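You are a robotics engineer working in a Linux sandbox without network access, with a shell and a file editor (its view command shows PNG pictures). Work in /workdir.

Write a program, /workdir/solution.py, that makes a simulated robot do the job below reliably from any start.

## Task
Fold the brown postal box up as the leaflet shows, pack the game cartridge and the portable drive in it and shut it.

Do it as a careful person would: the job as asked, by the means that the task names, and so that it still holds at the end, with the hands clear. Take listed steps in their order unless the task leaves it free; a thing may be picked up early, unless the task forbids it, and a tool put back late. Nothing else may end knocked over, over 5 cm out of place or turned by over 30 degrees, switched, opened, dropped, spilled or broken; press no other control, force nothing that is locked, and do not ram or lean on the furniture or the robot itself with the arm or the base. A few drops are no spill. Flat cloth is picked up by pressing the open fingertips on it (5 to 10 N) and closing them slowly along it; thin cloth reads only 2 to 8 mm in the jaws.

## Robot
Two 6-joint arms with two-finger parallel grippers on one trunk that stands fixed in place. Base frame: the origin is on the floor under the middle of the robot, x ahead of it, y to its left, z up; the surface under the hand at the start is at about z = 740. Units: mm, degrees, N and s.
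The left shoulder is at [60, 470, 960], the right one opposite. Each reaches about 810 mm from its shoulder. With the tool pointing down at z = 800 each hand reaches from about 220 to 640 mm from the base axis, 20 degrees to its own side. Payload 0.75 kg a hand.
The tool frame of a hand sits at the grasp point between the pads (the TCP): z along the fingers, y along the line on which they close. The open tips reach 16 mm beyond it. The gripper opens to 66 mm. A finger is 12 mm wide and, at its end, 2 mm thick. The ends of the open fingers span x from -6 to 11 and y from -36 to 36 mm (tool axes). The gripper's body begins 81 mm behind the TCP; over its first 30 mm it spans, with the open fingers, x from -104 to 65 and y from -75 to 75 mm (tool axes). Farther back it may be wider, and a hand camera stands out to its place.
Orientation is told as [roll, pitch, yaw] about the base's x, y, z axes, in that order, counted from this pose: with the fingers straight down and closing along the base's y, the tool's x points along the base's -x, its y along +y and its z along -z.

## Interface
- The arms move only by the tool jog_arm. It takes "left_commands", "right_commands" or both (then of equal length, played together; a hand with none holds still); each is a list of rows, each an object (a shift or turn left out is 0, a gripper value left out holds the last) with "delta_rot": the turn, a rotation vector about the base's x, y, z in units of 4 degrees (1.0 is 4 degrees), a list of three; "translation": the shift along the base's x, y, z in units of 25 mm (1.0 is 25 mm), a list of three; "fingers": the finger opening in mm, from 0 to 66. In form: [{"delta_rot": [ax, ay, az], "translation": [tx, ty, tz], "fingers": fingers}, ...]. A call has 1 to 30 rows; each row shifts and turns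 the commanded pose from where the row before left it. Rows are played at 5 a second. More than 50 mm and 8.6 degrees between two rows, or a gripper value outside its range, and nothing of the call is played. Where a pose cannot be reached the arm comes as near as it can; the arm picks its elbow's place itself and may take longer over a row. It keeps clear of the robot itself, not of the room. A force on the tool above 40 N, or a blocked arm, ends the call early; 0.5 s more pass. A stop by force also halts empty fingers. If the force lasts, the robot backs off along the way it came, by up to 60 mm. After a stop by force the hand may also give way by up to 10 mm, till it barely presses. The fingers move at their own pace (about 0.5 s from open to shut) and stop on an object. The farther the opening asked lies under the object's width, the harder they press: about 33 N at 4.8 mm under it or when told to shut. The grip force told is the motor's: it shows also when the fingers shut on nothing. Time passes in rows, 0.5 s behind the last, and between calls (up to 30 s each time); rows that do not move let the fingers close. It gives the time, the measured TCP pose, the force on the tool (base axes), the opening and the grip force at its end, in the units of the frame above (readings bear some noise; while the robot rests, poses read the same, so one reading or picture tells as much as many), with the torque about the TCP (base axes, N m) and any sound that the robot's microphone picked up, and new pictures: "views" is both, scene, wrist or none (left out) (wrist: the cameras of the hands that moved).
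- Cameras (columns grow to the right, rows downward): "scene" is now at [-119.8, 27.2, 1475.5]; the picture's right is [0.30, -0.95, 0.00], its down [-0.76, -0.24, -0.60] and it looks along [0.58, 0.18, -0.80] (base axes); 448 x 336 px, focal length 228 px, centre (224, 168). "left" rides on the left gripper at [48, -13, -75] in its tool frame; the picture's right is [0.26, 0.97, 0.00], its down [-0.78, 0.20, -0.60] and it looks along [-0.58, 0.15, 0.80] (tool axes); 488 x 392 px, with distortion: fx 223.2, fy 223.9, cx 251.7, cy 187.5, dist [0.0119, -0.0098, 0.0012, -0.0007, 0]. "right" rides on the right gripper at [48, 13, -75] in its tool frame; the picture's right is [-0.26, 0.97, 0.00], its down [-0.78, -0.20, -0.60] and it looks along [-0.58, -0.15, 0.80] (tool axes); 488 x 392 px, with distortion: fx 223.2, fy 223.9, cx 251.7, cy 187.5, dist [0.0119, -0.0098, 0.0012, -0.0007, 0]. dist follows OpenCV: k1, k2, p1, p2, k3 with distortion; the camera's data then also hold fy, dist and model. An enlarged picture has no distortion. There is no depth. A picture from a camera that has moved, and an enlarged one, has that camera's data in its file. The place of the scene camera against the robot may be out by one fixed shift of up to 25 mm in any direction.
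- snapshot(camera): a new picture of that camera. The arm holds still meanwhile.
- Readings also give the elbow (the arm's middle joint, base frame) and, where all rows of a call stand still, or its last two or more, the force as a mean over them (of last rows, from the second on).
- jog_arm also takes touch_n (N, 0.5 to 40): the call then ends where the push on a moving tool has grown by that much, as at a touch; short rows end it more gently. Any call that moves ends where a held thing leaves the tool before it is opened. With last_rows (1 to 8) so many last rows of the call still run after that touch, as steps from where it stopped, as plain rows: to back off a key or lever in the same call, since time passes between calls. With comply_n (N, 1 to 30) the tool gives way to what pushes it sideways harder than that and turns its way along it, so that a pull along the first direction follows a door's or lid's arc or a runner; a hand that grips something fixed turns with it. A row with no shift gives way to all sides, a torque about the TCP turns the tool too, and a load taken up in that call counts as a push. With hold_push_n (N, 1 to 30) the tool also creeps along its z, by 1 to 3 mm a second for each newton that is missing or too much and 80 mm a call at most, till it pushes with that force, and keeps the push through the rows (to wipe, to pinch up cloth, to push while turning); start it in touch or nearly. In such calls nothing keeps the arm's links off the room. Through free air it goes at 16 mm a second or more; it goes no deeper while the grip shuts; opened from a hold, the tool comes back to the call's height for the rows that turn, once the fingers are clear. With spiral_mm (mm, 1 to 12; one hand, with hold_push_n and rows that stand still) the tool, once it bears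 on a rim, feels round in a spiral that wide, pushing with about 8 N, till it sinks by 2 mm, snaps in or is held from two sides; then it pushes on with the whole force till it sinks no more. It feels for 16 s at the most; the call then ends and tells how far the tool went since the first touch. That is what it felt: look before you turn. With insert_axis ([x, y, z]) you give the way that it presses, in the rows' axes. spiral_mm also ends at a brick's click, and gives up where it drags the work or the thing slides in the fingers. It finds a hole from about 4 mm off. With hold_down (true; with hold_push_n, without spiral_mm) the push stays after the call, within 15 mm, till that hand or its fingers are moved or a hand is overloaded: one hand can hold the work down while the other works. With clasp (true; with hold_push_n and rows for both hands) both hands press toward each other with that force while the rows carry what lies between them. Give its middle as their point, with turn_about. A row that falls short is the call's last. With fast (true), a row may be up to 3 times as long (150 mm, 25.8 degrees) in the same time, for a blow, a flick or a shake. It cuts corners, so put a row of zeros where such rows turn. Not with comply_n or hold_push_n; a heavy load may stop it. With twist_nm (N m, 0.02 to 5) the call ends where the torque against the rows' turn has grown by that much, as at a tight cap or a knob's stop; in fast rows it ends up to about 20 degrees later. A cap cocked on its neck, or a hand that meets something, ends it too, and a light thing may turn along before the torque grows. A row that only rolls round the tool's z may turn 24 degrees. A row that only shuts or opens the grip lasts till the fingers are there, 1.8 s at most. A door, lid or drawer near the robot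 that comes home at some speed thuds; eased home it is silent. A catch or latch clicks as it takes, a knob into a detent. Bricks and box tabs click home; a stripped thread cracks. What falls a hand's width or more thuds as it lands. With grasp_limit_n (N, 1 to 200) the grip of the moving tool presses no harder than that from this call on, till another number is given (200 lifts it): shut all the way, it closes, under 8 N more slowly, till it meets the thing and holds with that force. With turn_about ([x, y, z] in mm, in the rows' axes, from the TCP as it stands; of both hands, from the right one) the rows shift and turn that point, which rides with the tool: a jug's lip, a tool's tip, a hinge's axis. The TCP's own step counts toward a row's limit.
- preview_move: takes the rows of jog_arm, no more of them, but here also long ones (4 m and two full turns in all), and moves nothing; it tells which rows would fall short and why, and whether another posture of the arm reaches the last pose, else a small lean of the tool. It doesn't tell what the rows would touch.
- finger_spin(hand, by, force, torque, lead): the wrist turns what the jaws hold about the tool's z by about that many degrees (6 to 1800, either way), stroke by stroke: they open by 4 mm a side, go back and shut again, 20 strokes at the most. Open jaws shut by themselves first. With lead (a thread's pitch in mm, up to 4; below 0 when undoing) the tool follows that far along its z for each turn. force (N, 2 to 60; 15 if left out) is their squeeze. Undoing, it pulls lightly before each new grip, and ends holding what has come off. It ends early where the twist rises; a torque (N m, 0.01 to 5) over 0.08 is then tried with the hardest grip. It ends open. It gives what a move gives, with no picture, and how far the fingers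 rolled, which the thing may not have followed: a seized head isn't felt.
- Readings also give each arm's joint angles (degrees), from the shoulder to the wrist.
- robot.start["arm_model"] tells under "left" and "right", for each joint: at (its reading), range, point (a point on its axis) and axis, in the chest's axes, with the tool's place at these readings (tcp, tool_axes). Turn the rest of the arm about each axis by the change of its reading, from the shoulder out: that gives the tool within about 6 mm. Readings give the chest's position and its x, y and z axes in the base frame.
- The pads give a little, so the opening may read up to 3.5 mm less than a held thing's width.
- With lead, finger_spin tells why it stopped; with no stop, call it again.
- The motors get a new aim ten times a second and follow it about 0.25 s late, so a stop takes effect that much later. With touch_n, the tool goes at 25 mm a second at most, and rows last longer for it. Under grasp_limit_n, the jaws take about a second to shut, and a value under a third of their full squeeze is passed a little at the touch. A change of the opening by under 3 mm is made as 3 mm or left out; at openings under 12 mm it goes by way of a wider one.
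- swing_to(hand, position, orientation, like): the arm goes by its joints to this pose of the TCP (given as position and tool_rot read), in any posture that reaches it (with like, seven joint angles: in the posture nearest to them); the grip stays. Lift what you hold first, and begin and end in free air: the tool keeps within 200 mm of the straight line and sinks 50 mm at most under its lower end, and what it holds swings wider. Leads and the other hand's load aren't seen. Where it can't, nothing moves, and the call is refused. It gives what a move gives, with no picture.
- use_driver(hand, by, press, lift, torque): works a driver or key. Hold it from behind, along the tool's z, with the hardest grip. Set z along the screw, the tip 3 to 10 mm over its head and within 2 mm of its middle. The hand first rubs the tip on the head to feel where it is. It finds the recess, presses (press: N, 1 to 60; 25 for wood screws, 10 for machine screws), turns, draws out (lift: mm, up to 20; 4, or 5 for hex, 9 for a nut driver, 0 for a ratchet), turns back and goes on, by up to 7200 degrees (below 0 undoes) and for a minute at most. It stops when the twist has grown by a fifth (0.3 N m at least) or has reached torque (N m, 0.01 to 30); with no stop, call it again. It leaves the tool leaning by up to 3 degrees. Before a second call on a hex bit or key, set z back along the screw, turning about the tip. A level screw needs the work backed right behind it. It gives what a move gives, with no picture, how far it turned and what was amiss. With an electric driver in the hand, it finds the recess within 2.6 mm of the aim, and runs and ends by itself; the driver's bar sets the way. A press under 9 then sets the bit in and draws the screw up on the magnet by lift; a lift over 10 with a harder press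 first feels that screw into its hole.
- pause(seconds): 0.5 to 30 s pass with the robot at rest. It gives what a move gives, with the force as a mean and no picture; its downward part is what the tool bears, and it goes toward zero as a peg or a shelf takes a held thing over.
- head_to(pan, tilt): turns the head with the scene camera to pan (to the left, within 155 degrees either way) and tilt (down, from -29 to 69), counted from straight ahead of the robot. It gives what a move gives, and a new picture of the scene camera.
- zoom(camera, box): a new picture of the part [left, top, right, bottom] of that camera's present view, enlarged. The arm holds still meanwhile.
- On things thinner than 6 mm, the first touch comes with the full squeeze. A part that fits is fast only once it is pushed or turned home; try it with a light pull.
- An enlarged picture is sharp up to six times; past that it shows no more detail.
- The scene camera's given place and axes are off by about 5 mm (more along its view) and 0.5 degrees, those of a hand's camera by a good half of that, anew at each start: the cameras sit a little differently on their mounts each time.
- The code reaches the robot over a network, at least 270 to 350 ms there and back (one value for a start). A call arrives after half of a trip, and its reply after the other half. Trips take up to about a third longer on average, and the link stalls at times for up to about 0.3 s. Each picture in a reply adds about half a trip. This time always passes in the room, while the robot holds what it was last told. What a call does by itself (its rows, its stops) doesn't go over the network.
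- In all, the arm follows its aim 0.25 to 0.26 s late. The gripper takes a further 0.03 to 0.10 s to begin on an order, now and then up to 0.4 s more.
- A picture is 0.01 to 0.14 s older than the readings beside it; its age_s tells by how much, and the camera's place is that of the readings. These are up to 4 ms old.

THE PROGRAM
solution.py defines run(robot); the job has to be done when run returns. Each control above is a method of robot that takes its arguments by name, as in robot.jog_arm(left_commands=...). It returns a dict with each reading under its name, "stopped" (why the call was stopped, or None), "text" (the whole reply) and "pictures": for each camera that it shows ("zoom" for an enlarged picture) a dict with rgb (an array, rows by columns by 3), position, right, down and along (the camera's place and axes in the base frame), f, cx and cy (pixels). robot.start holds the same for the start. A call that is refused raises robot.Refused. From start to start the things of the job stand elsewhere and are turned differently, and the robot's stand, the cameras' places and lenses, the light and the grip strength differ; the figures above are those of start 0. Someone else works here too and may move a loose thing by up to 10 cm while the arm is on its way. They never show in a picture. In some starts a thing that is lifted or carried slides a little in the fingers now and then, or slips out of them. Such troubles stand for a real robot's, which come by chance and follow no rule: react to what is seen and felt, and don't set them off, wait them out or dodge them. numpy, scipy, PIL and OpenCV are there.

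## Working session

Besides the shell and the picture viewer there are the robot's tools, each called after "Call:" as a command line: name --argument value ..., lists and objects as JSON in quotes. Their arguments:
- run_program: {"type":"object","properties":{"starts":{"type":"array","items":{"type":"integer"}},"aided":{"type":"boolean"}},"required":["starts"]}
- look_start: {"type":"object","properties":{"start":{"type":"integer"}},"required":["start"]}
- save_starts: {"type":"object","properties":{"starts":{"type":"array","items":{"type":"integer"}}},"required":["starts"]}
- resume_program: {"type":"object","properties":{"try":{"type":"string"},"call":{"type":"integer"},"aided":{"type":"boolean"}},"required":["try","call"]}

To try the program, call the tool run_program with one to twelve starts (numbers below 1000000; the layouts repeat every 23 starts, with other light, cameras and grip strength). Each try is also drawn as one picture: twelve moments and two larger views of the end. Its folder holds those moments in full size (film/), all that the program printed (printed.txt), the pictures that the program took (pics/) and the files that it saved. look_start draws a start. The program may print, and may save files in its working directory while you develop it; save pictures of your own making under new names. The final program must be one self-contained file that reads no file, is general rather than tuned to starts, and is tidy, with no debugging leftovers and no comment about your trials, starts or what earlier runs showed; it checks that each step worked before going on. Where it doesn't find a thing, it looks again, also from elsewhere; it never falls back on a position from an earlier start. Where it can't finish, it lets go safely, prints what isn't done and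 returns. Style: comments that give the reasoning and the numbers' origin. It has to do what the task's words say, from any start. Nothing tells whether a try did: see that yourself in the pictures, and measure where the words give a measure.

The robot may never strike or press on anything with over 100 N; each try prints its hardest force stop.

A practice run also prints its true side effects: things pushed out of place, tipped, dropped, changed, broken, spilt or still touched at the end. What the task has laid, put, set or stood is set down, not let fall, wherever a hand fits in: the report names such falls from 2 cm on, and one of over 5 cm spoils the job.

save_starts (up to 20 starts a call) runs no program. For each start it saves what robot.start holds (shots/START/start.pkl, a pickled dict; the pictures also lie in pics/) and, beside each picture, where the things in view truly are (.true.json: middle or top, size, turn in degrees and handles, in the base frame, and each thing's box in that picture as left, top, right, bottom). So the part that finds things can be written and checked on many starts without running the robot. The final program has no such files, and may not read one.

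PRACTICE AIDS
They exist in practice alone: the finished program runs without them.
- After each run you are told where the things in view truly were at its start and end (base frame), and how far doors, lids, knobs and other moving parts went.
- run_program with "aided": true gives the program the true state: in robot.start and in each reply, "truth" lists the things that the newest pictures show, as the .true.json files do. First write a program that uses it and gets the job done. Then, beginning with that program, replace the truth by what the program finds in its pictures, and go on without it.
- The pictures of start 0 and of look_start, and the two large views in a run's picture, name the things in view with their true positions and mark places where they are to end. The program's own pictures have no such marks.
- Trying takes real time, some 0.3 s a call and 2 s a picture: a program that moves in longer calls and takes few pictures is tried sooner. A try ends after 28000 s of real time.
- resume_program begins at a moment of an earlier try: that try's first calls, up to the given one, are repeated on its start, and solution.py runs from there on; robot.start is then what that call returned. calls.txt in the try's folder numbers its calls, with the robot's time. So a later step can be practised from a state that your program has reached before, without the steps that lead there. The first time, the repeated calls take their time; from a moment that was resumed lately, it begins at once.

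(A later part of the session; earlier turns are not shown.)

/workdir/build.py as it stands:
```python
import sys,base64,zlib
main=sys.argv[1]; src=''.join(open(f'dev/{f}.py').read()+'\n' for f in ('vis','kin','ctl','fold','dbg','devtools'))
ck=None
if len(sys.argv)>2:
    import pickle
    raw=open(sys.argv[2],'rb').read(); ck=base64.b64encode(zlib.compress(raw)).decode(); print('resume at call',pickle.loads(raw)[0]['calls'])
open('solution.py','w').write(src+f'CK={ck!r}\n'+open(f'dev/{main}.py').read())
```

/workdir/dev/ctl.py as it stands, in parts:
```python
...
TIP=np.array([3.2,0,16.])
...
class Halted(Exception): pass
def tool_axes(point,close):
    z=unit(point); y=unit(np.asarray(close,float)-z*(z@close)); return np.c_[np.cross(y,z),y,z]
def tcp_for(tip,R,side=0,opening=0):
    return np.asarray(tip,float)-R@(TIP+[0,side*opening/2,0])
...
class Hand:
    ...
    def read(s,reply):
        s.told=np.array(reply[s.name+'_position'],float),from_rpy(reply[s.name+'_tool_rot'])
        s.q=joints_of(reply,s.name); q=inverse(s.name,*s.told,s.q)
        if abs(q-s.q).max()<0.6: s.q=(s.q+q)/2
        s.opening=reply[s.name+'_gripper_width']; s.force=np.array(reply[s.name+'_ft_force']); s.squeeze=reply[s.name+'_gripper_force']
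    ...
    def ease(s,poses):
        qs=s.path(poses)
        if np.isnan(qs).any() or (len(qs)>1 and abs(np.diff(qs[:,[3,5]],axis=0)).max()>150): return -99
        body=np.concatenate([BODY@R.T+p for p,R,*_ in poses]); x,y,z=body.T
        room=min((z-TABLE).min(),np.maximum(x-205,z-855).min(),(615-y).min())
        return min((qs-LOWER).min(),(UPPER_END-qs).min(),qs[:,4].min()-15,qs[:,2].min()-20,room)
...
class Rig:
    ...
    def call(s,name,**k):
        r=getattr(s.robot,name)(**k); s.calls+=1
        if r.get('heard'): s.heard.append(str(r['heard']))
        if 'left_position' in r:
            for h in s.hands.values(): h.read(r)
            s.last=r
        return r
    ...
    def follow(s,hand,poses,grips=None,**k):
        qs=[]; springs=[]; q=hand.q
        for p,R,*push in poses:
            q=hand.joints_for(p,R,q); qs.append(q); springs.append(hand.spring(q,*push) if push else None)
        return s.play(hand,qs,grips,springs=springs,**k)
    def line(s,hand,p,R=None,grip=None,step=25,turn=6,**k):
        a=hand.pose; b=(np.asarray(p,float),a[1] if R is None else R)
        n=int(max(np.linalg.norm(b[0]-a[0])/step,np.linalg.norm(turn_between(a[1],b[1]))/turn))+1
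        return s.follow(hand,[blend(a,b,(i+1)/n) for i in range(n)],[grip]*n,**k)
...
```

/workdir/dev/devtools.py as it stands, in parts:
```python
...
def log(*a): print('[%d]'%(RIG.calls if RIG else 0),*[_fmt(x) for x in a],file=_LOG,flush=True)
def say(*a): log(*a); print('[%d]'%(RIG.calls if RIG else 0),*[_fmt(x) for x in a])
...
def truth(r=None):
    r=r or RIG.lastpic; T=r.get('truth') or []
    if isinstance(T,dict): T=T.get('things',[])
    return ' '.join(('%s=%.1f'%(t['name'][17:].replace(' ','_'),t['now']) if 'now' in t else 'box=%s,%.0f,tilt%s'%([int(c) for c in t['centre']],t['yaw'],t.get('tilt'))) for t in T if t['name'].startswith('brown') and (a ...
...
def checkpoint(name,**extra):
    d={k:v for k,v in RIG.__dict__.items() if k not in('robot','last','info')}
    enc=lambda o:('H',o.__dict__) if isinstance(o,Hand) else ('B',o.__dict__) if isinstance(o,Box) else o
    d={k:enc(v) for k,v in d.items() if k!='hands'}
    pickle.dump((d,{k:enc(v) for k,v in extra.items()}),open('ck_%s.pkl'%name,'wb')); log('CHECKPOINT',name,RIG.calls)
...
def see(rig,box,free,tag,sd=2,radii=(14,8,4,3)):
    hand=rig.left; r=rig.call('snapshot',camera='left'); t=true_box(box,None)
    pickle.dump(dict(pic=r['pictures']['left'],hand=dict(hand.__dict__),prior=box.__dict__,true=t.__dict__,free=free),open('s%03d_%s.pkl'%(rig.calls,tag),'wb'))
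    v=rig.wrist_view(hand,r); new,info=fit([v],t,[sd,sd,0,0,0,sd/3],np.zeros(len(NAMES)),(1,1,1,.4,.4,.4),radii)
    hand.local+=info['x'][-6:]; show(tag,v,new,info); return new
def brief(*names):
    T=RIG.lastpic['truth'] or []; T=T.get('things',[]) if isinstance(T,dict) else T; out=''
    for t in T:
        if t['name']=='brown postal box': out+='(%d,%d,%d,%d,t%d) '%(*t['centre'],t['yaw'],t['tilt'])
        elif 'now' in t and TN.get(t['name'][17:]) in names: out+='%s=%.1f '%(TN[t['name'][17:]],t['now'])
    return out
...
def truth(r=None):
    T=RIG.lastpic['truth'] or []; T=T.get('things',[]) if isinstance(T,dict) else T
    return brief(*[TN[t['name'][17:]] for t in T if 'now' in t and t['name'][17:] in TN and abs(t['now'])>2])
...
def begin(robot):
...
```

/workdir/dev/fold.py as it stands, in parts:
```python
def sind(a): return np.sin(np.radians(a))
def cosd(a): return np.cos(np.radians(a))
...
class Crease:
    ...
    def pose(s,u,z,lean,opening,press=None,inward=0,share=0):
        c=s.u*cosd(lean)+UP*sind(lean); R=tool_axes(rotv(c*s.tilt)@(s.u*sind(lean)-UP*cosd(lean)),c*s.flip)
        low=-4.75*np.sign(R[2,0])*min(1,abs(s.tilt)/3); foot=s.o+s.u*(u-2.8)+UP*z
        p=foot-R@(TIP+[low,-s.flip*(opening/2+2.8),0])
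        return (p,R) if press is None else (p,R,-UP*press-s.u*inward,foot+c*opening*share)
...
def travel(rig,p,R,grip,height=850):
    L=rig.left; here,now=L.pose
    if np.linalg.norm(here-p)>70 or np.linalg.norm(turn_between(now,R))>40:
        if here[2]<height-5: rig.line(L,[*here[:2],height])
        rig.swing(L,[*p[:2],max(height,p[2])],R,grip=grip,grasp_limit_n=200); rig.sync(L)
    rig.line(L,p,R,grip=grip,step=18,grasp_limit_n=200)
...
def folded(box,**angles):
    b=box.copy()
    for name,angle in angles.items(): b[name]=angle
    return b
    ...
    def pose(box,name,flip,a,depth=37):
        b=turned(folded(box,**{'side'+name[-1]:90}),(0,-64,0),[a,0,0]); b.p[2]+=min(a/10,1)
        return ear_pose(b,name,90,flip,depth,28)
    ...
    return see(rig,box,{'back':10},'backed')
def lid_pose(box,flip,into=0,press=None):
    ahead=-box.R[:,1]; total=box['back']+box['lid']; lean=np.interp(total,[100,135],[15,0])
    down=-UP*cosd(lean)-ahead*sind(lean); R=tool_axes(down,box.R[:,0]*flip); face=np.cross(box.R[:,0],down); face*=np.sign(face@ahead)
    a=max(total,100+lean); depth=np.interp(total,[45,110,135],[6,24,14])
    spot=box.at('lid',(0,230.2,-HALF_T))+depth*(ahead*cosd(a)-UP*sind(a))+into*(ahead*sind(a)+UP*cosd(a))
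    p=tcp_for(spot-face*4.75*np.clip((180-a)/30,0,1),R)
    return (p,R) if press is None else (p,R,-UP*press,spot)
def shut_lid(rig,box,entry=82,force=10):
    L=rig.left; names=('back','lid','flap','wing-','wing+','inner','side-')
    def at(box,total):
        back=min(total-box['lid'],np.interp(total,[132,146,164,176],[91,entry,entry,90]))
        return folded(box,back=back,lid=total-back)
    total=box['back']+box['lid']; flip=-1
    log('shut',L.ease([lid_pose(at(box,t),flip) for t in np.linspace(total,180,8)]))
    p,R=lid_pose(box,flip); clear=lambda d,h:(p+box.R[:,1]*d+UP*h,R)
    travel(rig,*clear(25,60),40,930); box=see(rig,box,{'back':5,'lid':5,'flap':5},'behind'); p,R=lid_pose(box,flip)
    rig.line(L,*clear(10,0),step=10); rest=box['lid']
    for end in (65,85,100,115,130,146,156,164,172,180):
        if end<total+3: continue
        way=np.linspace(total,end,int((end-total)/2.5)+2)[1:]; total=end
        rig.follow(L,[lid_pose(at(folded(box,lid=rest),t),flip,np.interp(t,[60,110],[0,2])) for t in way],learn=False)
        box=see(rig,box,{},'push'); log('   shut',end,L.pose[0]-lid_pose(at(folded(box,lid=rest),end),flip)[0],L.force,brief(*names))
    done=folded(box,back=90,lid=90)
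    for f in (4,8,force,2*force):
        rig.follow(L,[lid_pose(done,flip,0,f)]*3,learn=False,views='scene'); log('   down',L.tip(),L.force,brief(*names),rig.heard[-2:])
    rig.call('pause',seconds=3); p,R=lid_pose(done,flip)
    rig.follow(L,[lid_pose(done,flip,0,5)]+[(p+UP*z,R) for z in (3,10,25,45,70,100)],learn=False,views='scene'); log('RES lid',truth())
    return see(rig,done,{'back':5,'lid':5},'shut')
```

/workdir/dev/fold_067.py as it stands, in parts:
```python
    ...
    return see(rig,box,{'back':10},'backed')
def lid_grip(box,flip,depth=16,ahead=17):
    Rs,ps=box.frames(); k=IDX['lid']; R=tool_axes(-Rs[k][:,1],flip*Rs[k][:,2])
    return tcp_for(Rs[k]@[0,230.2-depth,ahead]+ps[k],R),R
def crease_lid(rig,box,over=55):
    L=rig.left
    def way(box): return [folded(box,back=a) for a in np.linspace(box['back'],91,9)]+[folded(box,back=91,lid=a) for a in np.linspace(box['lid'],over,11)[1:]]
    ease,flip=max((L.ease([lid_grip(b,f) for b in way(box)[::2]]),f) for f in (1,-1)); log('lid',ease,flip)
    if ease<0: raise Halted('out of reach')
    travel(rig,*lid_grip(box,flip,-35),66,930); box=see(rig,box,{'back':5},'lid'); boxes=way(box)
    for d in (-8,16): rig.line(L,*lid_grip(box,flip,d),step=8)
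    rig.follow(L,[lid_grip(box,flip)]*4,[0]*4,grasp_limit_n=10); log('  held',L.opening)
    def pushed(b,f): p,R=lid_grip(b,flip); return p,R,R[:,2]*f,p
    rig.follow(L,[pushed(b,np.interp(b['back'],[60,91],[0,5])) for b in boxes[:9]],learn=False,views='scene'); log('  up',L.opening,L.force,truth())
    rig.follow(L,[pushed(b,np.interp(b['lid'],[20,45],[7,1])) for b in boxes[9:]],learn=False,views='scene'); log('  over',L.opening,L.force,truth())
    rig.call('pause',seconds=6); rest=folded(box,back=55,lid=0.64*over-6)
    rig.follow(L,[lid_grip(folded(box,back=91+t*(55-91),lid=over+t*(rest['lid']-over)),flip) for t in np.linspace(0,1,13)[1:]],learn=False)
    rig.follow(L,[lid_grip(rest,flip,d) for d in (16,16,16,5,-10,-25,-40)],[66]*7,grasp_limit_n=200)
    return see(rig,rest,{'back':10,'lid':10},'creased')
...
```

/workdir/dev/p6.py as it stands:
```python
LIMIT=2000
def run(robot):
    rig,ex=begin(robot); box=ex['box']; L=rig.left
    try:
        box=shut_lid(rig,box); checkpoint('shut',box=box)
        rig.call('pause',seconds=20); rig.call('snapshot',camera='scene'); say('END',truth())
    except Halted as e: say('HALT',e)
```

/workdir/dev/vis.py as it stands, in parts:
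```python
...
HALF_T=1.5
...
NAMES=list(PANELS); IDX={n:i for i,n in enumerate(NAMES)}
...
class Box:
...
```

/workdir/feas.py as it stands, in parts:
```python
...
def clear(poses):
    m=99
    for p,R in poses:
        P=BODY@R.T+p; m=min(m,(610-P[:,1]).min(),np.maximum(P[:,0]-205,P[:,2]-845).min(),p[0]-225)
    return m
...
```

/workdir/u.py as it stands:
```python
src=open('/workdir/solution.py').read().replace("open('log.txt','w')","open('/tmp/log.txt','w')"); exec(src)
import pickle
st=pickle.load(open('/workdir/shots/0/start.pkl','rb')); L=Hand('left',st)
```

```bash
cd /workdir; python3 - <<'E'
s=open('dev/fold.py').read()
i=s.index('def lid_pose')
s=s[:i]+'''def lid_pose(box,press=0,corner=None):
    ahead=-box.R[:,1]; total=box['back']+box['lid']; lean=np.interp(total,[135,168],[30,0])
    R=tool_axes(-UP*cosd(lean)-ahead*sind(lean),box.R[:,0]); a=max(total,109+lean)
    corner=box.at('lid',(0,230.2,-HALF_T)) if corner is None else corner
    spot=corner+16*(ahead*cosd(a)-UP*sind(a))
    return spot-R@[-1.5,0,16],R,-UP*press,spot
def shut_lid(rig,box,entry=82,force=10,steep=64):
    L=rig.left; names=('back','lid','flap','wing-','wing+','inner','side-')
    def at(total):
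        back=np.interp(total,[132,146,164,176],[91,entry,entry,90]); return folded(box,back=back,lid=total-back)
    log('shut',L.ease([lid_pose(b) for b in (box,at(132),at(180))]),lid_pose(box)[1][:,0])
    p,R=lid_pose(box)[:2]; clear=lambda d,h:(p+box.R[:,1]*d+UP*h,R)
    travel(rig,*clear(20,60),40,930); box=see(rig,box,{'back':5,'lid':5,'flap':5},'behind'); p,R=lid_pose(box)[:2]
    rig.line(L,*clear(8,8),step=10)
    def go(way,tag):
        rig.follow(L,way,learn=False,views='scene'); log('   shut',tag,L.pose[0]-way[-1][0],L.force,brief(*names))
    up=folded(box,back=steep-box['lid']); corner=lambda b:b.at('lid',(0,230.2,-HALF_T))
    go([lid_pose(folded(box,back=a)) for a in np.linspace(box['back'],up['back'],12)],'up')
    way=[lid_pose(up,min(1+i,5),C) for i,C in enumerate(np.linspace(corner(up),corner(at(132)),24))]
    for i in range(0,24,4): go(way[i:i+4],i)
    box=see(rig,box,{},'push'); total=132
    if box['lid']<20: raise Halted('slid')
    for end in (146,156,164,172,180):
        go([lid_pose(at(t),2) for t in np.linspace(total,end,int((end-total)/2.5)+2)[1:]],end); total=end
    done=at(180)
    for f in (8,force,2*force): go([lid_pose(done,f)]*3,'down %d %s'%(f,rig.heard[-2:]))
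    rig.call('pause',seconds=3); p,R=lid_pose(done)[:2]
    rig.follow(L,[lid_pose(done,5)]+[(p+UP*z,R) for z in (3,10,25,45,70,100)],learn=False,views='scene'); log('RES lid',truth())
    return see(rig,done,{'back':5,'lid':5},'shut')
'''
open('dev/fold.py','w').write(s)
E
python3 build.py p6 runs/067_start6/ck_packed.pkl; cat > /tmp/g.py <<'E'
exec(open('u.py').read())
b=Box(415,254,-5)
for n in NAMES[1:]: b[n]=90
for back,lid in ((37,0),(60,0),(90,0),(91,20),(91,40),(82,70),(82,82),(90,90)):
    x=folded(b,back=back,lid=lid); p,R=lid_pose(x)[:2]; print(back,lid,p+R@TIP,x.at('lid',(0,230.2,-1.5)),R[:,0].round(2).tolist(),R[:,2].round(2).tolist(),L.ease([(p,R)]))
E
python3 /tmp/g.py
```

```text
resume at call 353
37 0 [433.6 467.  832.2] [432.2 450.9 840.3] [0.08, 0.86, 0.5] [0.04, 0.5, -0.87] 44.46145584053181
60 0 [429.3 417.9 876.5] [427.9 401.8 884.7] [0.08, 0.86, 0.5] [0.04, 0.5, -0.87] 52.888732014687264
90 0 [422.1 335.3 899.6] [420.7 319.3 907.7] [0.08, 0.86, 0.5] [0.04, 0.5, -0.87] 45.6983170343683
91 20 [418.3 292.2 892.2] [416.9 276.2 900.4] [0.08, 0.86, 0.5] [0.04, 0.5, -0.87] 42.67334576504112
91 40 [415.3 256.9 871.6] [413.9 240.9 879.7] [0.08, 0.86, 0.5] [0.04, 0.5, -0.87] 39.585055865448794
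82 70 [413.8 239.9 839.6] [412.1 221.2 845.9] [0.08, 0.96, 0.25] [0.02, 0.25, -0.97] 42.37896541729347
82 82 [413.1 231.7 819. ] [411.3 211.7 823.1] [0.09, 0.99, 0.06] [0.01, 0.06, -1.0] 42.72287347705952
90 90 [412.1 220.7 791.1] [410.3 200.1 791.1] [0.09, 1.0, 0.0] [0.0, 0.0, -1.0] 36.57676894122642
```

Call:
resume_program --try "runs/067_start6" --call 353 --aided true

```text
start 6: the program ran to its end; ended at 779 s after 14 calls; force stops 0; side effects: parcel flap is still touched; picture: runs/069_start6/film.png
truly, at the start (base frame, mm): brown postal box middle [483.0, 377.0, 741.0], turned -54.0 degrees; game cartridge middle [324.0, -25.0, 748.0], turned 44.0 degrees; brown postal box inside top [485.0, 378.0, 743.0], turned -54.0 degrees; portable drive middle [462.0, 58.0, 748.0], turned -158.0 degrees; left lock ring middle [439.0, -820.0, 774.0], turned -90.0 degrees; new stick module middle [439.0, -820.0, 775.0], turned -89.0 degrees; gamepad faceplate middle [445.0, -840.0, 776.0], turned -90.0 degrees; modular gamepad shell middle [428.0, -840.0, 761.0], turned -90.0 degrees; network plug middle [434.0, -291.0, 746.0], turned -90.0 degrees; brown postal box left front ear middle [346.0, 414.0, 741.0], turned to -0.0 degrees (shut 90.0, open 0.0); right lock ring middle [439.0, -860.0, 774.0], turned -90.0 degrees; brown postal box left side middle [419.0, 466.0, 741.0], turned to -0.0 degrees (shut 90.0, open 0.0); right stick module middle [439.0, -860.0, 775.0], turned -91.0 degrees; brown postal box front wall middle [412.0, 325.0, 741.0], turned to -0.0 degrees (shut 90.0, open 0.0); brown postal box left back ear middle [490.0, 518.0, 741.0], turned to 0.0 degrees (shut 90.0, open 0.0); brown postal box wall top middle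 [389.0, 309.0, 741.0], turned to -0.0 degrees (shut 90.0, open 0.0)
truly, at the end (base frame, mm): brown postal box middle [392.0, 66.0, 741.0], turned -5.0 degrees; game cartridge middle [359.0, 69.0, 751.0], turned -95.0 degrees; brown postal box inside top [392.0, 68.0, 743.0], turned -5.0 degrees; portable drive middle [426.0, 68.0, 751.0], turned -95.0 degrees; brown postal box lid flap middle [405.0, 224.0, 878.0], turned to 92.3 degrees (shut 90.0, open 0.0); brown postal box lid middle [403.0, 201.0, 822.0], turned to 1.9 degrees (shut 90.0, open 0.0); brown postal box right lid wing middle [484.0, 182.0, 835.0], turned to 90.7 degrees (shut 90.0, open 0.0); brown postal box left lid wing middle [322.0, 196.0, 835.0], turned to 92.7 degrees (shut 90.0, open 0.0); brown postal box back wall middle [399.0, 146.0, 759.0], turned to 47.3 degrees (shut 90.0, open 0.0); brown postal box right back ear middle [457.0, 121.0, 766.0], turned to 89.8 degrees (shut 90.0, open 0.0); brown postal box left back ear middle [338.0, 132.0, 766.0], turned to 88.9 degrees (shut 90.0, open 0.0); brown postal box right side middle [478.0, 58.0, 766.0], turned to 89.5 degrees (shut 90.0, open 0.0); brown postal box left side middle [305.0, 73.0, 766.0], turned to 89.3 degrees (shut 90.0, open 0.0); brown postal box wall top middle [387.0, 5.0, 790.0], turned to 88.9 degrees (shut 90.0, open 0.0); brown postal box inner wall middle [387.0, 9.0, 766.0], turned to 90.2 degrees (shut 90.0, open 0.0); brown postal box front wall middle [386.0, 2.0, 766.0], turned to 89.4 degrees (shut 90.0, open 0.0)
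truly, parts that move: brown postal box left front ear turns from 90 (shut) to 0 (open) degrees: -0 at the start, -0 to 89.6 on the way, 89.6 at the end; brown postal box left side turns from 90 (shut) to 0 (open) degrees: -0 at the start, -0 to 89.4 on the way, 89.3 at the end; brown postal box front wall turns from 90 (shut) to 0 (open) degrees: -0 at the start, -0 to 89.4 on the way, 89.4 at the end; brown postal box left back ear turns from 90 (shut) to 0 (open) degrees: 0 at the start, 0 to 89 on the way, 88.9 at the end; brown postal box wall top turns from 90 (shut) to 0 (open) degrees: -0 at the start, -0 to 88.9 on the way, 88.9 at the end; brown postal box right side turns from 90 (shut) to 0 (open) degrees: 89.5 at the start, 89.5 to 89.5 on the way, 89.5 at the end; brown postal box right front ear turns from 90 (shut) to 0 (open) degrees: 89.6 at the start, 89.6 to 89.6 on the way, 89.6 at the end; brown postal box inner wall turns from 90 (shut) to 0 (open) degrees: 90.2 at the start, 90.2 to 90.2 on the way, 90.2 at the end
[367] HALT slid
```

```bash
cd /workdir; d=$(ls -d runs/* | tail -1); echo $d; grep -v "see " $d/log.txt | cut -c1-200
```

```text
runs/069_start6
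[353] shut 37.90 [0.1 0.9 0.5]
[353] TEXT left joints allow a turn about the tool's z of: [100.0, -240.0] ['stopped', 'text', 'time', "left joints allow a turn about the tool's z of", 'head pan, tilt', 'truth', 'pictures']
[357] TEXT taken ['stopped', 'text', 'taken', 'truth', 'pictures']
[360]    shut up [0.9 0.6 0.3] [-1.1  2.6 -3.9] (415,251,741,-4,t0) flap=92.8 lid=3.0 wing+=90.8 wing-=92.7 back=59.7 side-=89.4 inner=90.2 
[361]    shut 0 [-3.7 -1.9 -4. ] [-8.2  5.9  1.8] (410,218,741,-4,t0) flap=92.6 lid=3.0 wing+=90.8 wing-=92.7 back=55.0 side-=89.4 inner=90.2 
[362]    shut 4 [-4.5 -2.7 -7.4] [-7.1  6.4  1.3] (404,183,741,-5,t0) flap=92.6 lid=2.8 wing+=90.8 wing-=92.7 back=51.8 side-=89.4 inner=90.2 
[363]    shut 8 [-5.4 -2.7 -6.7] [-8.2  7.1  1.6] (400,154,741,-4,t0) flap=92.5 lid=2.6 wing+=90.8 wing-=92.7 back=50.9 side-=89.3 inner=90.2 
[364]    shut 12 [-4.3 -1.2 -7.2] [-7.5  7.2  1.3] (398,126,741,-5,t0) flap=92.4 lid=2.4 wing+=90.8 wing-=92.7 back=49.7 side-=89.3 inner=90.2 
[365]    shut 16 [-4.3 -3.3 -6.5] [-7.4  8.2  0.3] (395,96,741,-5,t0) flap=92.3 lid=2.2 wing+=90.7 wing-=92.7 back=48.7 side-=89.3 inner=90.2 
[366]    shut 20 [-4.1 -2.8 -7.3] [-6.8  8.8  0.9] (392,66,741,-5,t0) flap=92.3 lid=1.9 wing+=90.7 wing-=92.7 back=47.2 side-=89.3 inner=90.2 
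[367] HALT slid
```

```bash
cd /workdir; python3 - <<'E'
s=open('dev/fold.py').read(); old=open('dev/fold_067.py').read()
i=s.index('def shut_lid')
s=s[:i]+'''def shut_lid(rig,box,entry=82,force=10):
    L=rig.left; names=('back','lid','flap','wing-','wing+','inner','side-')
    def at(total):
        b0,l0=box['back'],box['lid']
        back=np.interp(total,[b0+l0,140,150,164,176],[b0,88,entry,entry,90]); return folded(box,back=back,lid=total-back)
    log('shut',L.ease([lid_pose(b) for b in (box,at(132),at(180))]))
    p,R=lid_pose(box)[:2]; clear=lambda d,h:(p+box.R[:,1]*d+UP*h,R)
    travel(rig,*clear(20,60),40,930); box=see(rig,box,{'back':5,'lid':5,'flap':5},'behind'); p,R=lid_pose(box)[:2]
    rig.line(L,*clear(8,8),step=10); total=box['back']+box['lid']
    def go(way,tag):
        rig.follow(L,way,learn=False,views='scene'); log('   shut',tag,L.pose[0]-way[-1][0],L.force,brief(*names))
    for end in (100,120,140,150,157,164,172,180):
        if end==150: start=box; box=folded(see(rig,at(140),{},'push'),back=start['back'],lid=start['lid'])
        go([lid_pose(at(t),np.interp(t,[85,105],[0,2])) for t in np.linspace(total,end,int((end-total)/2.5)+2)[1:]],end); total=end
    done=at(180)
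    for f in (8,force,2*force): go([lid_pose(done,f)]*3,'down %d %s'%(f,rig.heard[-2:]))
    rig.call('pause',seconds=3); p,R=lid_pose(done)[:2]
    rig.follow(L,[lid_pose(done,5)]+[(p+UP*z,R) for z in (3,10,25,45,70,100)],learn=False,views='scene'); log('RES lid',truth())
    return see(rig,done,{'back':5,'lid':5},'shut')
'''
open('dev/fold.py','w').write(s)
c=old[old.index('def lid_grip'):old.index('def lid_pose')]
c=c[:c.index("    rig.call('pause',seconds=6)")]+'''    rig.call('pause',seconds=4); p,R=L.pose
    rig.follow(L,[(p-R[:,2]*d,R) for d in (0,0,0,10,25,45,65)],[66]*7,grasp_limit_n=200)
    return see(rig,box,{'back':10,'lid':10},'creased')
'''
open('dev/p6.py','w').write(c+'''LIMIT=2000
def run(robot):
    rig,ex=begin(robot); box=ex['box']; L=rig.left
    try:
        box=crease_lid(rig,box,42); log(truth())
        box=shut_lid(rig,box); checkpoint('shut',box=box)
        rig.call('pause',seconds=20); rig.call('snapshot',camera='scene'); say('END',truth())
    except Halted as e: say('HALT',e)
''')
E
python3 build.py p6 runs/067_start6/ck_packed.pkl
```

```text
resume at call 353
```

Call:
resume_program --try "runs/067_start6" --call 353 --aided true

```text
start 6: the program ran to its end; ended at 809 s after 28 calls; force stops 1, the hardest at 43 N; side effects: parcel lid is still touched; picture: runs/070_start6/film.png
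truly, at the start (base frame, mm): brown postal box middle [483.0, 377.0, 741.0], turned -54.0 degrees; game cartridge middle [324.0, -25.0, 748.0], turned 44.0 degrees; brown postal box inside top [485.0, 378.0, 743.0], turned -54.0 degrees; portable drive middle [462.0, 58.0, 748.0], turned -158.0 degrees; left lock ring middle [439.0, -820.0, 774.0], turned -90.0 degrees; new stick module middle [439.0, -820.0, 775.0], turned -89.0 degrees; gamepad faceplate middle [445.0, -840.0, 776.0], turned -90.0 degrees; modular gamepad shell middle [428.0, -840.0, 761.0], turned -90.0 degrees; network plug middle [434.0, -291.0, 746.0], turned -90.0 degrees; brown postal box left front ear middle [346.0, 414.0, 741.0], turned to -0.0 degrees (shut 90.0, open 0.0); right lock ring middle [439.0, -860.0, 774.0], turned -90.0 degrees; brown postal box left side middle [419.0, 466.0, 741.0], turned to -0.0 degrees (shut 90.0, open 0.0); right stick module middle [439.0, -860.0, 775.0], turned -91.0 degrees; brown postal box front wall middle [412.0, 325.0, 741.0], turned to -0.0 degrees (shut 90.0, open 0.0); brown postal box left back ear middle [490.0, 518.0, 741.0], turned to 0.0 degrees (shut 90.0, open 0.0); brown postal box wall top middle [389.0, 309.0, 741.0], turned to -0.0 degrees (shut 90.0, open 0.0)
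truly, at the end (base frame, mm): brown postal box lid middle [418.0, 202.0, 809.0], turned to 71.4 degrees (shut 90.0, open 0.0); brown postal box lid flap middle [413.0, 139.0, 810.0], turned to 87.0 degrees (shut 90.0, open 0.0); brown postal box wall top middle [412.0, 132.0, 790.0], turned to 89.6 degrees (shut 90.0, open 0.0); brown postal box front wall middle [412.0, 129.0, 766.0], turned to 89.4 degrees (shut 90.0, open 0.0); brown postal box left lid wing middle [336.0, 200.0, 793.0], turned to 92.5 degrees (shut 90.0, open 0.0); brown postal box right lid wing middle [499.0, 187.0, 793.0], turned to 90.6 degrees (shut 90.0, open 0.0); brown postal box back wall middle [422.0, 258.0, 766.0], turned to 89.3 degrees (shut 90.0, open 0.0); brown postal box left side middle [330.0, 200.0, 766.0], turned to 89.3 degrees (shut 90.0, open 0.0); video plug middle [430.0, -102.0, 745.0], turned -90.0 degrees; network lead middle [312.0, -263.0, 743.0]; network plug middle [434.0, -291.0, 746.0], turned -90.0 degrees; network plug middle [434.0, -235.0, 746.0], turned -90.0 degrees; video lead middle [310.0, -130.0, 743.0]; video plug middle [430.0, -158.0, 745.0], turned -90.0 degrees; leaflet middle [796.0, 201.0, 873.0], turned -103.0 degrees
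truly, parts that move: brown postal box left front ear turns from 90 (shut) to 0 (open) degrees: -0 at the start, -0 to -0 on the way, -0 at the end; brown postal box left side turns from 90 (shut) to 0 (open) degrees: -0 at the start, -0 to 89.4 on the way, 89.3 at the end; brown postal box front wall turns from 90 (shut) to 0 (open) degrees: -0 at the start, -0 to 89.4 on the way, 89.4 at the end; brown postal box left back ear turns from 90 (shut) to 0 (open) degrees: 0 at the start, 0 to 90.3 on the way, 90.3 at the end; brown postal box wall top turns from 90 (shut) to 0 (open) degrees: -0 at the start, -0 to 89.6 on the way, 89.6 at the end; brown postal box right side turns from 90 (shut) to 0 (open) degrees: 89.5 at the start, 89.5 to 89.5 on the way, 89.5 at the end; brown postal box right front ear turns from 90 (shut) to 0 (open) degrees: 89.6 at the start, 89.6 to 89.6 on the way, 89.6 at the end; brown postal box inner wall turns from 90 (shut) to 0 (open) degrees: 90.2 at the start, 90.2 to 90.2 on the way, 90.2 at the end
[381] HALT stopped in row 4 (left hand): the force on the tool passed its limit at 43 N (the readings are from after the stop); the commanded pose is now the measured one
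```

```bash
cd /workdir; d=$(ls -d runs/* | tail -1); echo $d; grep -v "see " $d/log.txt | cut -c1-200
```

```text
runs/070_start6
[353] lid 28.31 -1
[353] TEXT left joints allow a turn about the tool's z of: [100.0, -240.0] ['stopped', 'text', 'time', "left joints allow a turn about the tool's z of", 'head pan, tilt', 'truth', 'pictures']
[354] TEXT the left forearm leant on something, up to 9 N ['stopped', 'text', 'time', "left joints allow a turn about the tool's z of", 'the left forearm leant on something, up to 9 N', 'head pan, til
[357] TEXT taken ['stopped', 'text', 'taken', 'truth', 'pictures']
[361]   held 48.20
[362]   up 38.30 [-7.7  4.  -1.6] (406,209,742,-5,t1) flap=106.0 lid=4.6 wing+=90.8 wing-=92.7 back=69.8 back ear+=89.8 back ear-=89.0 side+=89.5 side-=89.4 top=88.9 inner=90.2 front=89.4 
[363]   over 37.30 [-9.   9.4  6. ] (408,206,741,-4,t0) flap=109.5 lid=65.5 wing+=90.7 wing-=92.7 top=88.9 back=54.1 back ear+=89.8 back ear-=89.1 inner=90.2 side+=89.5 front=89.4 side-=89.4 
[366] (408,206,741,-4,t0) top=88.9 flap=91.7 front=89.4 lid=33.9 wing+=90.6 wing-=92.5 side+=89.5 side-=89.3 back ear+=89.9 back ear-=90.3 back=40.0 
[366] shut 34.69
[373]    shut 100 [-1.8 -1.  -0.2] [-7.4  7.5  0. ] (408,206,741,-4,t0) flap=91.7 lid=46.0 wing-=92.5 wing+=90.6 back=54.9 side-=89.3 inner=90.2 
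[374]    shut 120 [-1.6 -0.6 -1.4] [-7.4  7.8  0.1] (408,206,741,-4,t0) flap=91.7 lid=52.9 wing-=92.5 back=68.7 inner=90.2 side-=89.3 
[375]    shut 140 [-2.1 -1.2 -3.6] [ 7.4 -8.6 -2.3] (408,206,741,-4,t0) flap=91.6 lid=58.4 wing-=92.5 inner=90.2 side-=89.3 
[377]    shut 150 [-1.5  0.  -4.7] [ 9.1 -8.7 -2.6] flap=91.5 lid=60.7 wing-=92.5 wing+=90.6 back=90.5 side-=89.3 
[378]    shut 157 [-1.4  0.8 -3.1] [ 8.2 -7.9 -2.3] flap=91.4 lid=67.1 wing-=92.5 wing+=90.6 back=90.5 side-=89.3 
[379]    shut 164 [-0.1  2.3  4.2] [ 4.8 -4.1  5.7] flap=91.2 lid=69.7 wing-=92.5 wing+=90.6 back=90.5 side-=89.3 
[380]    shut 172 [ 5.9  2.9 17.2] [-10.5  12.   23.5] lid=70.2 flap=89.7 wing-=92.5 wing+=90.6 back=90.2 side-=89.3 
[380] TEXT stops so far: 1, the hardest at 43 N ['stopped', 'text', 'time', "left joints allow a turn about the tool's z of", 'head pan, tilt', 'stops so far', 'stopped in row 4 (left hand)', 'truth',
[381] HALT stopped in row 4 (left hand): the force on the tool passed its limit at 43 N (the readings are from after the stop); the commanded pose is now the measured one
```

```bash
cd /workdir; python3 - <<'E'
s=open('dev/fold.py').read()
i=s.index('def lid_pose')
s=s[:i]+'''def lid_pose(box,flip,press=0):
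    ahead=-box.R[:,1]; total=box['back']+box['lid']; lean=np.interp(total,[105,135,166,178],[20,0,0,-14])
    across=ahead*cosd(lean)-UP*sind(lean); R=tool_axes(-UP*cosd(lean)-ahead*sind(lean),across*flip); a=max(total,90+lean)
    spot=box.at('lid',(0,230.2,-HALF_T))+np.interp(total,[120,145,168,178],[16,45,45,32])*(ahead*cosd(a)-UP*sind(a))
    guide=box.at('base',(0,np.interp(total,[140,150,157,166,172],[-60,-53,-46,-48,-58]),0))
    opening=np.clip((guide-spot)@ahead,20,66) if total>135 else 66
    return (tcp_for(spot,R,-flip,opening),R,-UP*press,spot),opening
def shut_lid(rig,box,entry=85,force=10):
    L=rig.left; names=('back','lid','flap','wing-','wing+','inner','side-')
    def at(total):
        b0,l0=box['back'],box['lid']
        back=np.interp(total,[b0+l0,140,164,176],[b0,entry,entry,90]); return folded(box,back=back,lid=total-back)
    ease,flip=max((L.ease([lid_pose(b,f)[0] for b in (box,at(132),at(180))]),f) for f in (1,-1)); log('shut',ease,flip)
    p,R=lid_pose(box,flip)[0][:2]; clear=lambda d,h:(p+box.R[:,1]*d+UP*h,R)
    travel(rig,*clear(8,70),66,930); box=see(rig,box,{'back':5,'lid':5,'flap':5},'behind'); p,R=lid_pose(box,flip)[0][:2]
    rig.line(L,*clear(8,4),step=10); total=box['back']+box['lid']
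    def go(way,tag):
        rig.follow(L,[w[0] for w in way],[w[1] for w in way],learn=False,views='scene'); log('   shut',tag,L.pose[0]-way[-1][0][0],L.force,L.opening,brief(*names))
    for end in (100,120,140,150,157,164,172,180):
        if end==150: start=box; box=folded(see(rig,at(140),{},'push'),back=start['back'],lid=start['lid'])
        go([lid_pose(at(t),flip) for t in np.linspace(total,end,int((end-total)/2)+2)[1:]],end); total=end
    done=at(180)
    for f in (5,force,2*force): go([lid_pose(done,flip,f)]*3,'down %d %s'%(f,rig.heard[-2:]))
    rig.call('pause',seconds=3); p,R=lid_pose(done,flip)[0][:2]
    rig.follow(L,[lid_pose(done,flip,5)[0]]+[(p+UP*z,R) for z in (3,10,25,45,70,100)],learn=False,views='scene'); log('RES lid',truth())
    return see(rig,done,{'back':5,'lid':5},'shut')
'''
open('dev/fold.py','w').write(s)
E
python3 build.py p6 runs/067_start6/ck_packed.pkl; cat > /tmp/g.py <<'E'
exec(open('u.py').read())
b=Box(415,200,0)
for n in NAMES[1:]: b[n]=90
for back,lid in ((40,34),(60,40),(75,45),(85,55),(85,65),(85,72),(85,79),(88,84),(90,90)):
    x=folded(b,back=back,lid=lid); (p,R,*_),g=lid_pose(x,1); print(back,lid,[(p+R@(TIP+[0,s*g/2,0])-[415,200,740])[1:] for s in(-1,1)],x.at('lid',(0,230.2,-1.5))[1:]-[200,740],x.at('flap',(0,269.4,-1.5))[1:]-[200,740],round(g),[round(L.ease([lid_pose(x,f)[0]])) for f in (1,-1)])
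E
python3 /tmp/g.py
```

```text
resume at call 353
40 34 [array([140.3, 130.5]), array([ 78.3, 107.9])] [134.8 145.5] [ 96.1 158.2] 66 [36, 48]
60 40 [array([ 74.5, 144.7]), array([ 12.5, 122.1])] [ 69.  159.7] [ 28.7 154.1] 66 [40, 42]
75 45 [array([ 26.7, 137.1]), array([-38.3, 125.7])] [ 18.7 151. ] [-17.3 131.9] 66 [39, 41]
85 55 [array([  8.7, 101.3]), array([-57.3, 101.3])] [-21.3 126.5] [-48.6  96.3] 66 [35, 41]
85 65 [array([ 5.6, 87.3]), array([-53. ,  87.3])] [-33.3 109.8] [-55.   75.3] 59 [35, 40]
85 72 [array([ 1.5, 79.4]), array([-46. ,  79.4])] [-39.9  96.9] [-57.2  60.1] 47 [35, 39]
85 79 [array([-1.7, 71. ]), array([-47.6,  71. ])] [-44.9  83.4] [-57.6  44.7] 46 [35, 38]
88 84 [array([-11.7,  62. ]), array([-57.7,  67.6])] [-51.1  67.5] [-58.2  27.4] 46 [29, 37]
90 90 [array([-22.1,  51.1]), array([-56.9,  59.8])] [-54.1  51.1] [-55.6  10.4] 36 [20, 30]
```

Call:
resume_program --try "runs/067_start6" --call 353 --aided true

```text
start 6: the program ran to its end; ended at 844 s after 36 calls; force stops 0; side effects: none; picture: runs/071_start6/film.png
truly, at the start (base frame, mm): brown postal box middle [483.0, 377.0, 741.0], turned -54.0 degrees; game cartridge middle [324.0, -25.0, 748.0], turned 44.0 degrees; brown postal box inside top [485.0, 378.0, 743.0], turned -54.0 degrees; portable drive middle [462.0, 58.0, 748.0], turned -158.0 degrees; left lock ring middle [439.0, -820.0, 774.0], turned -90.0 degrees; new stick module middle [439.0, -820.0, 775.0], turned -89.0 degrees; gamepad faceplate middle [445.0, -840.0, 776.0], turned -90.0 degrees; modular gamepad shell middle [428.0, -840.0, 761.0], turned -90.0 degrees; network plug middle [434.0, -291.0, 746.0], turned -90.0 degrees; brown postal box left front ear middle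 [346.0, 414.0, 741.0], turned to -0.0 degrees (shut 90.0, open 0.0); right lock ring middle [439.0, -860.0, 774.0], turned -90.0 degrees; brown postal box left side middle [419.0, 466.0, 741.0], turned to -0.0 degrees (shut 90.0, open 0.0); right stick module middle [439.0, -860.0, 775.0], turned -91.0 degrees; brown postal box front wall middle [412.0, 325.0, 741.0], turned to -0.0 degrees (shut 90.0, open 0.0); brown postal box left back ear middle [490.0, 518.0, 741.0], turned to 0.0 degrees (shut 90.0, open 0.0); brown postal box wall top middle [389.0, 309.0, 741.0], turned to -0.0 degrees (shut 90.0, open 0.0)
truly, at the end (base frame, mm): brown postal box middle [410.0, 194.0, 741.0], turned -4.0 degrees; game cartridge middle [378.0, 197.0, 751.0], turned -94.0 degrees; brown postal box inside top [411.0, 196.0, 743.0], turned -4.0 degrees; portable drive middle [445.0, 197.0, 751.0], turned -94.0 degrees; brown postal box lid flap middle [413.0, 236.0, 885.0], turned to 91.5 degrees (shut 90.0, open 0.0); brown postal box wall top middle [406.0, 133.0, 790.0], turned to 88.9 degrees (shut 90.0, open 0.0); brown postal box lid middle [416.0, 272.0, 835.0], turned to 56.6 degrees (shut 90.0, open 0.0); brown postal box inner wall middle [406.0, 137.0, 766.0], turned to 90.3 degrees (shut 90.0, open 0.0); brown postal box left lid wing middle [334.0, 260.0, 833.0], turned to 92.5 degrees (shut 90.0, open 0.0); brown postal box front wall middle [406.0, 130.0, 766.0], turned to 89.4 degrees (shut 90.0, open 0.0); brown postal box right side middle [496.0, 188.0, 766.0], turned to 91.3 degrees (shut 90.0, open 0.0); brown postal box left side middle [325.0, 200.0, 766.0], turned to 91.4 degrees (shut 90.0, open 0.0); brown postal box right back ear middle [474.0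, 251.0, 765.0], turned to 89.3 degrees (shut 90.0, open 0.0); brown postal box left back ear middle [356.0, 259.0, 765.0], turned to 89.2 degrees (shut 90.0, open 0.0); brown postal box back wall middle [416.0, 273.0, 760.0], turned to 50.0 degrees (shut 90.0, open 0.0); video plug middle [430.0, -102.0, 745.0], turned -90.0 degrees
truly, parts that move: brown postal box left front ear turns from 90 (shut) to 0 (open) degrees: -0 at the start, -0 to -0 on the way, -0 at the end; brown postal box left side turns from 90 (shut) to 0 (open) degrees: -0 at the start, -0 to 91.4 on the way, 91.4 at the end; brown postal box front wall turns from 90 (shut) to 0 (open) degrees: -0 at the start, -0 to 89.4 on the way, 89.4 at the end; brown postal box left back ear turns from 90 (shut) to 0 (open) degrees: 0 at the start, 0 to 95.7 on the way, 89.2 at the end; brown postal box wall top turns from 90 (shut) to 0 (open) degrees: -0 at the start, -0 to 88.9 on the way, 88.9 at the end; brown postal box right side turns from 90 (shut) to 0 (open) degrees: 89.5 at the start, 89.5 to 91.3 on the way, 91.3 at the end; brown postal box right front ear turns from 90 (shut) to 0 (open) degrees: 89.6 at the start, 89.6 to 89.6 on the way, 89.6 at the end; brown postal box inner wall turns from 90 (shut) to 0 (open) degrees: 90.2 at the start, 90.2 to 90.3 on the way, 90.3 at the end
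[389] END (410,194,741,-4,t0) flap=91.5 top=88.9 lid=56.6 inner=90.3 wing-=92.5 front=89.4 side+=91.3 side-=91.4 back ear+=89.3 back ear-=89.2 back=50.0
```

```bash
cd /workdir; d=$(ls -d runs/* | tail -1); echo $d; grep -v "see " $d/log.txt | cut -c1-200
```

```text
runs/071_start6
[353] lid 28.31 -1
[353] TEXT left joints allow a turn about the tool's z of: [100.0, -240.0] ['stopped', 'text', 'time', "left joints allow a turn about the tool's z of", 'head pan, tilt', 'truth', 'pictures']
[354] TEXT the left forearm leant on something, up to 10 N ['stopped', 'text', 'time', "left joints allow a turn about the tool's z of", 'the left forearm leant on something, up to 10 N', 'head pan, t
[357] TEXT taken ['stopped', 'text', 'taken', 'truth', 'pictures']
[361]   held 45.20
[362]   up 38.50 [-8.   4.1 -1.6] (405,207,742,-5,t0) flap=106.4 lid=4.6 wing+=90.8 wing-=92.7 back=69.5 back ear+=89.8 back ear-=89.0 side+=89.5 side-=89.4 top=88.9 inner=90.2 front=89.4 
[363]   over 37.30 [-9.1  9.4  5.7] (408,204,741,-4,t0) flap=110.9 lid=66.8 wing+=90.7 wing-=92.7 top=88.9 back=51.6 back ear+=89.8 back ear-=89.1 inner=90.2 side+=89.5 front=89.4 side-=89.4 
[366] (408,204,741,-4,t0) top=88.9 flap=91.7 front=89.4 lid=34.8 wing+=90.6 wing-=92.5 side+=89.5 side-=89.3 back ear+=90.0 back ear-=90.6 back=40.2 
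[366] shut 31.86 -1
[373]    shut 100 [0.3 0.7 0.1] [-7.9  7.9  0.7] 66.10 (408,204,741,-4,t0) flap=91.7 lid=44.4 wing+=90.6 wing-=92.5 back=55.3 inner=90.2 side-=89.3 
[374]    shut 120 [1.2 0.9 0. ] [ 6.2 -5.6 -2.8] 66.10 (408,204,741,-4,t0) flap=91.7 lid=52.1 wing+=90.6 wing-=92.5 inner=90.2 back=68.2 side-=89.3 
[375]    shut 140 [ 5.9  5.8 15.7] [-3.2  7.1 21.6] 66.10 (411,196,741,-4,t0) flap=91.6 lid=58.6 wing+=90.4 wing-=92.0 inner=90.2 back=71.3 side-=89.6 
[377]    shut 150 [ 2.3 -0.3  6.4] [0.8 0.5 9.9] 59.00 (411,196,741,-4,t0) flap=91.5 lid=63.1 inner=90.3 wing-=94.0 back=82.6 side-=91.4 
[378]    shut 157 [ 0.5 -0.9  2.6] [ 0.9 -1.4  5.2] 47.20 (411,196,741,-4,t0) flap=95.7 lid=69.9 inner=90.3 wing-=92.9 back=84.7 side-=91.4 
[379]    shut 164 [ 0.6 -1.6  2.2] [ 2.  -1.3  5.8] 47.20 (411,196,741,-4,t0) flap=93.4 lid=76.1 inner=90.3 wing-=92.6 back=85.5 side-=91.4 
[380]    shut 172 [0.9 1.7 0.7] [ 8.1 -6.4 -0.7] 44.50 (411,196,741,-4,t0) flap=97.5 lid=79.4 inner=90.3 wing-=92.6 back=90.5 side-=91.4 
[381]    shut 180 [1.6 2.  1. ] [ 1.3 -1.5  4.4] 34.90 (411,194,741,-4,t0) lid=88.1 flap=92.0 inner=90.3 back=90.5 side-=91.4 
[382]    shut down 5 ['click, click'] [-0.1  3.2 -3.1] [-1.7  1.1  3.8] 34.90 (411,194,741,-4,t0) lid=92.3 flap=91.2 inner=90.3 side-=91.4 back=89.5 
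[383]    shut down 10 ['click, click'] [-1.1  4.5 -5.8] [-2.2  1.6  4.8] 34.70 (410,194,741,-4,t0) lid=94.7 flap=90.6 inner=90.3 side-=91.4 back=88.5 
[384]    shut down 20 ['click, click'] [-1.1  4.4 -5.7] [-4.   1.3 17.1] 36.20 (410,194,741,-4,t0) lid=95.7 flap=89.4 inner=90.3 side-=91.4 back=87.6 
[386] RES lid (410,194,741,-4,t0) flap=91.5 top=88.9 lid=56.6 inner=90.3 wing-=92.5 front=89.4 side+=91.3 side-=91.4 back=50.0 
[387] CHECKPOINT shut 387
[389] END (410,194,741,-4,t0) flap=91.5 top=88.9 lid=56.6 inner=90.3 wing-=92.5 front=89.4 side+=91.3 side-=91.4 back ear+=89.3 back ear-=89.2 back=50.0 
```

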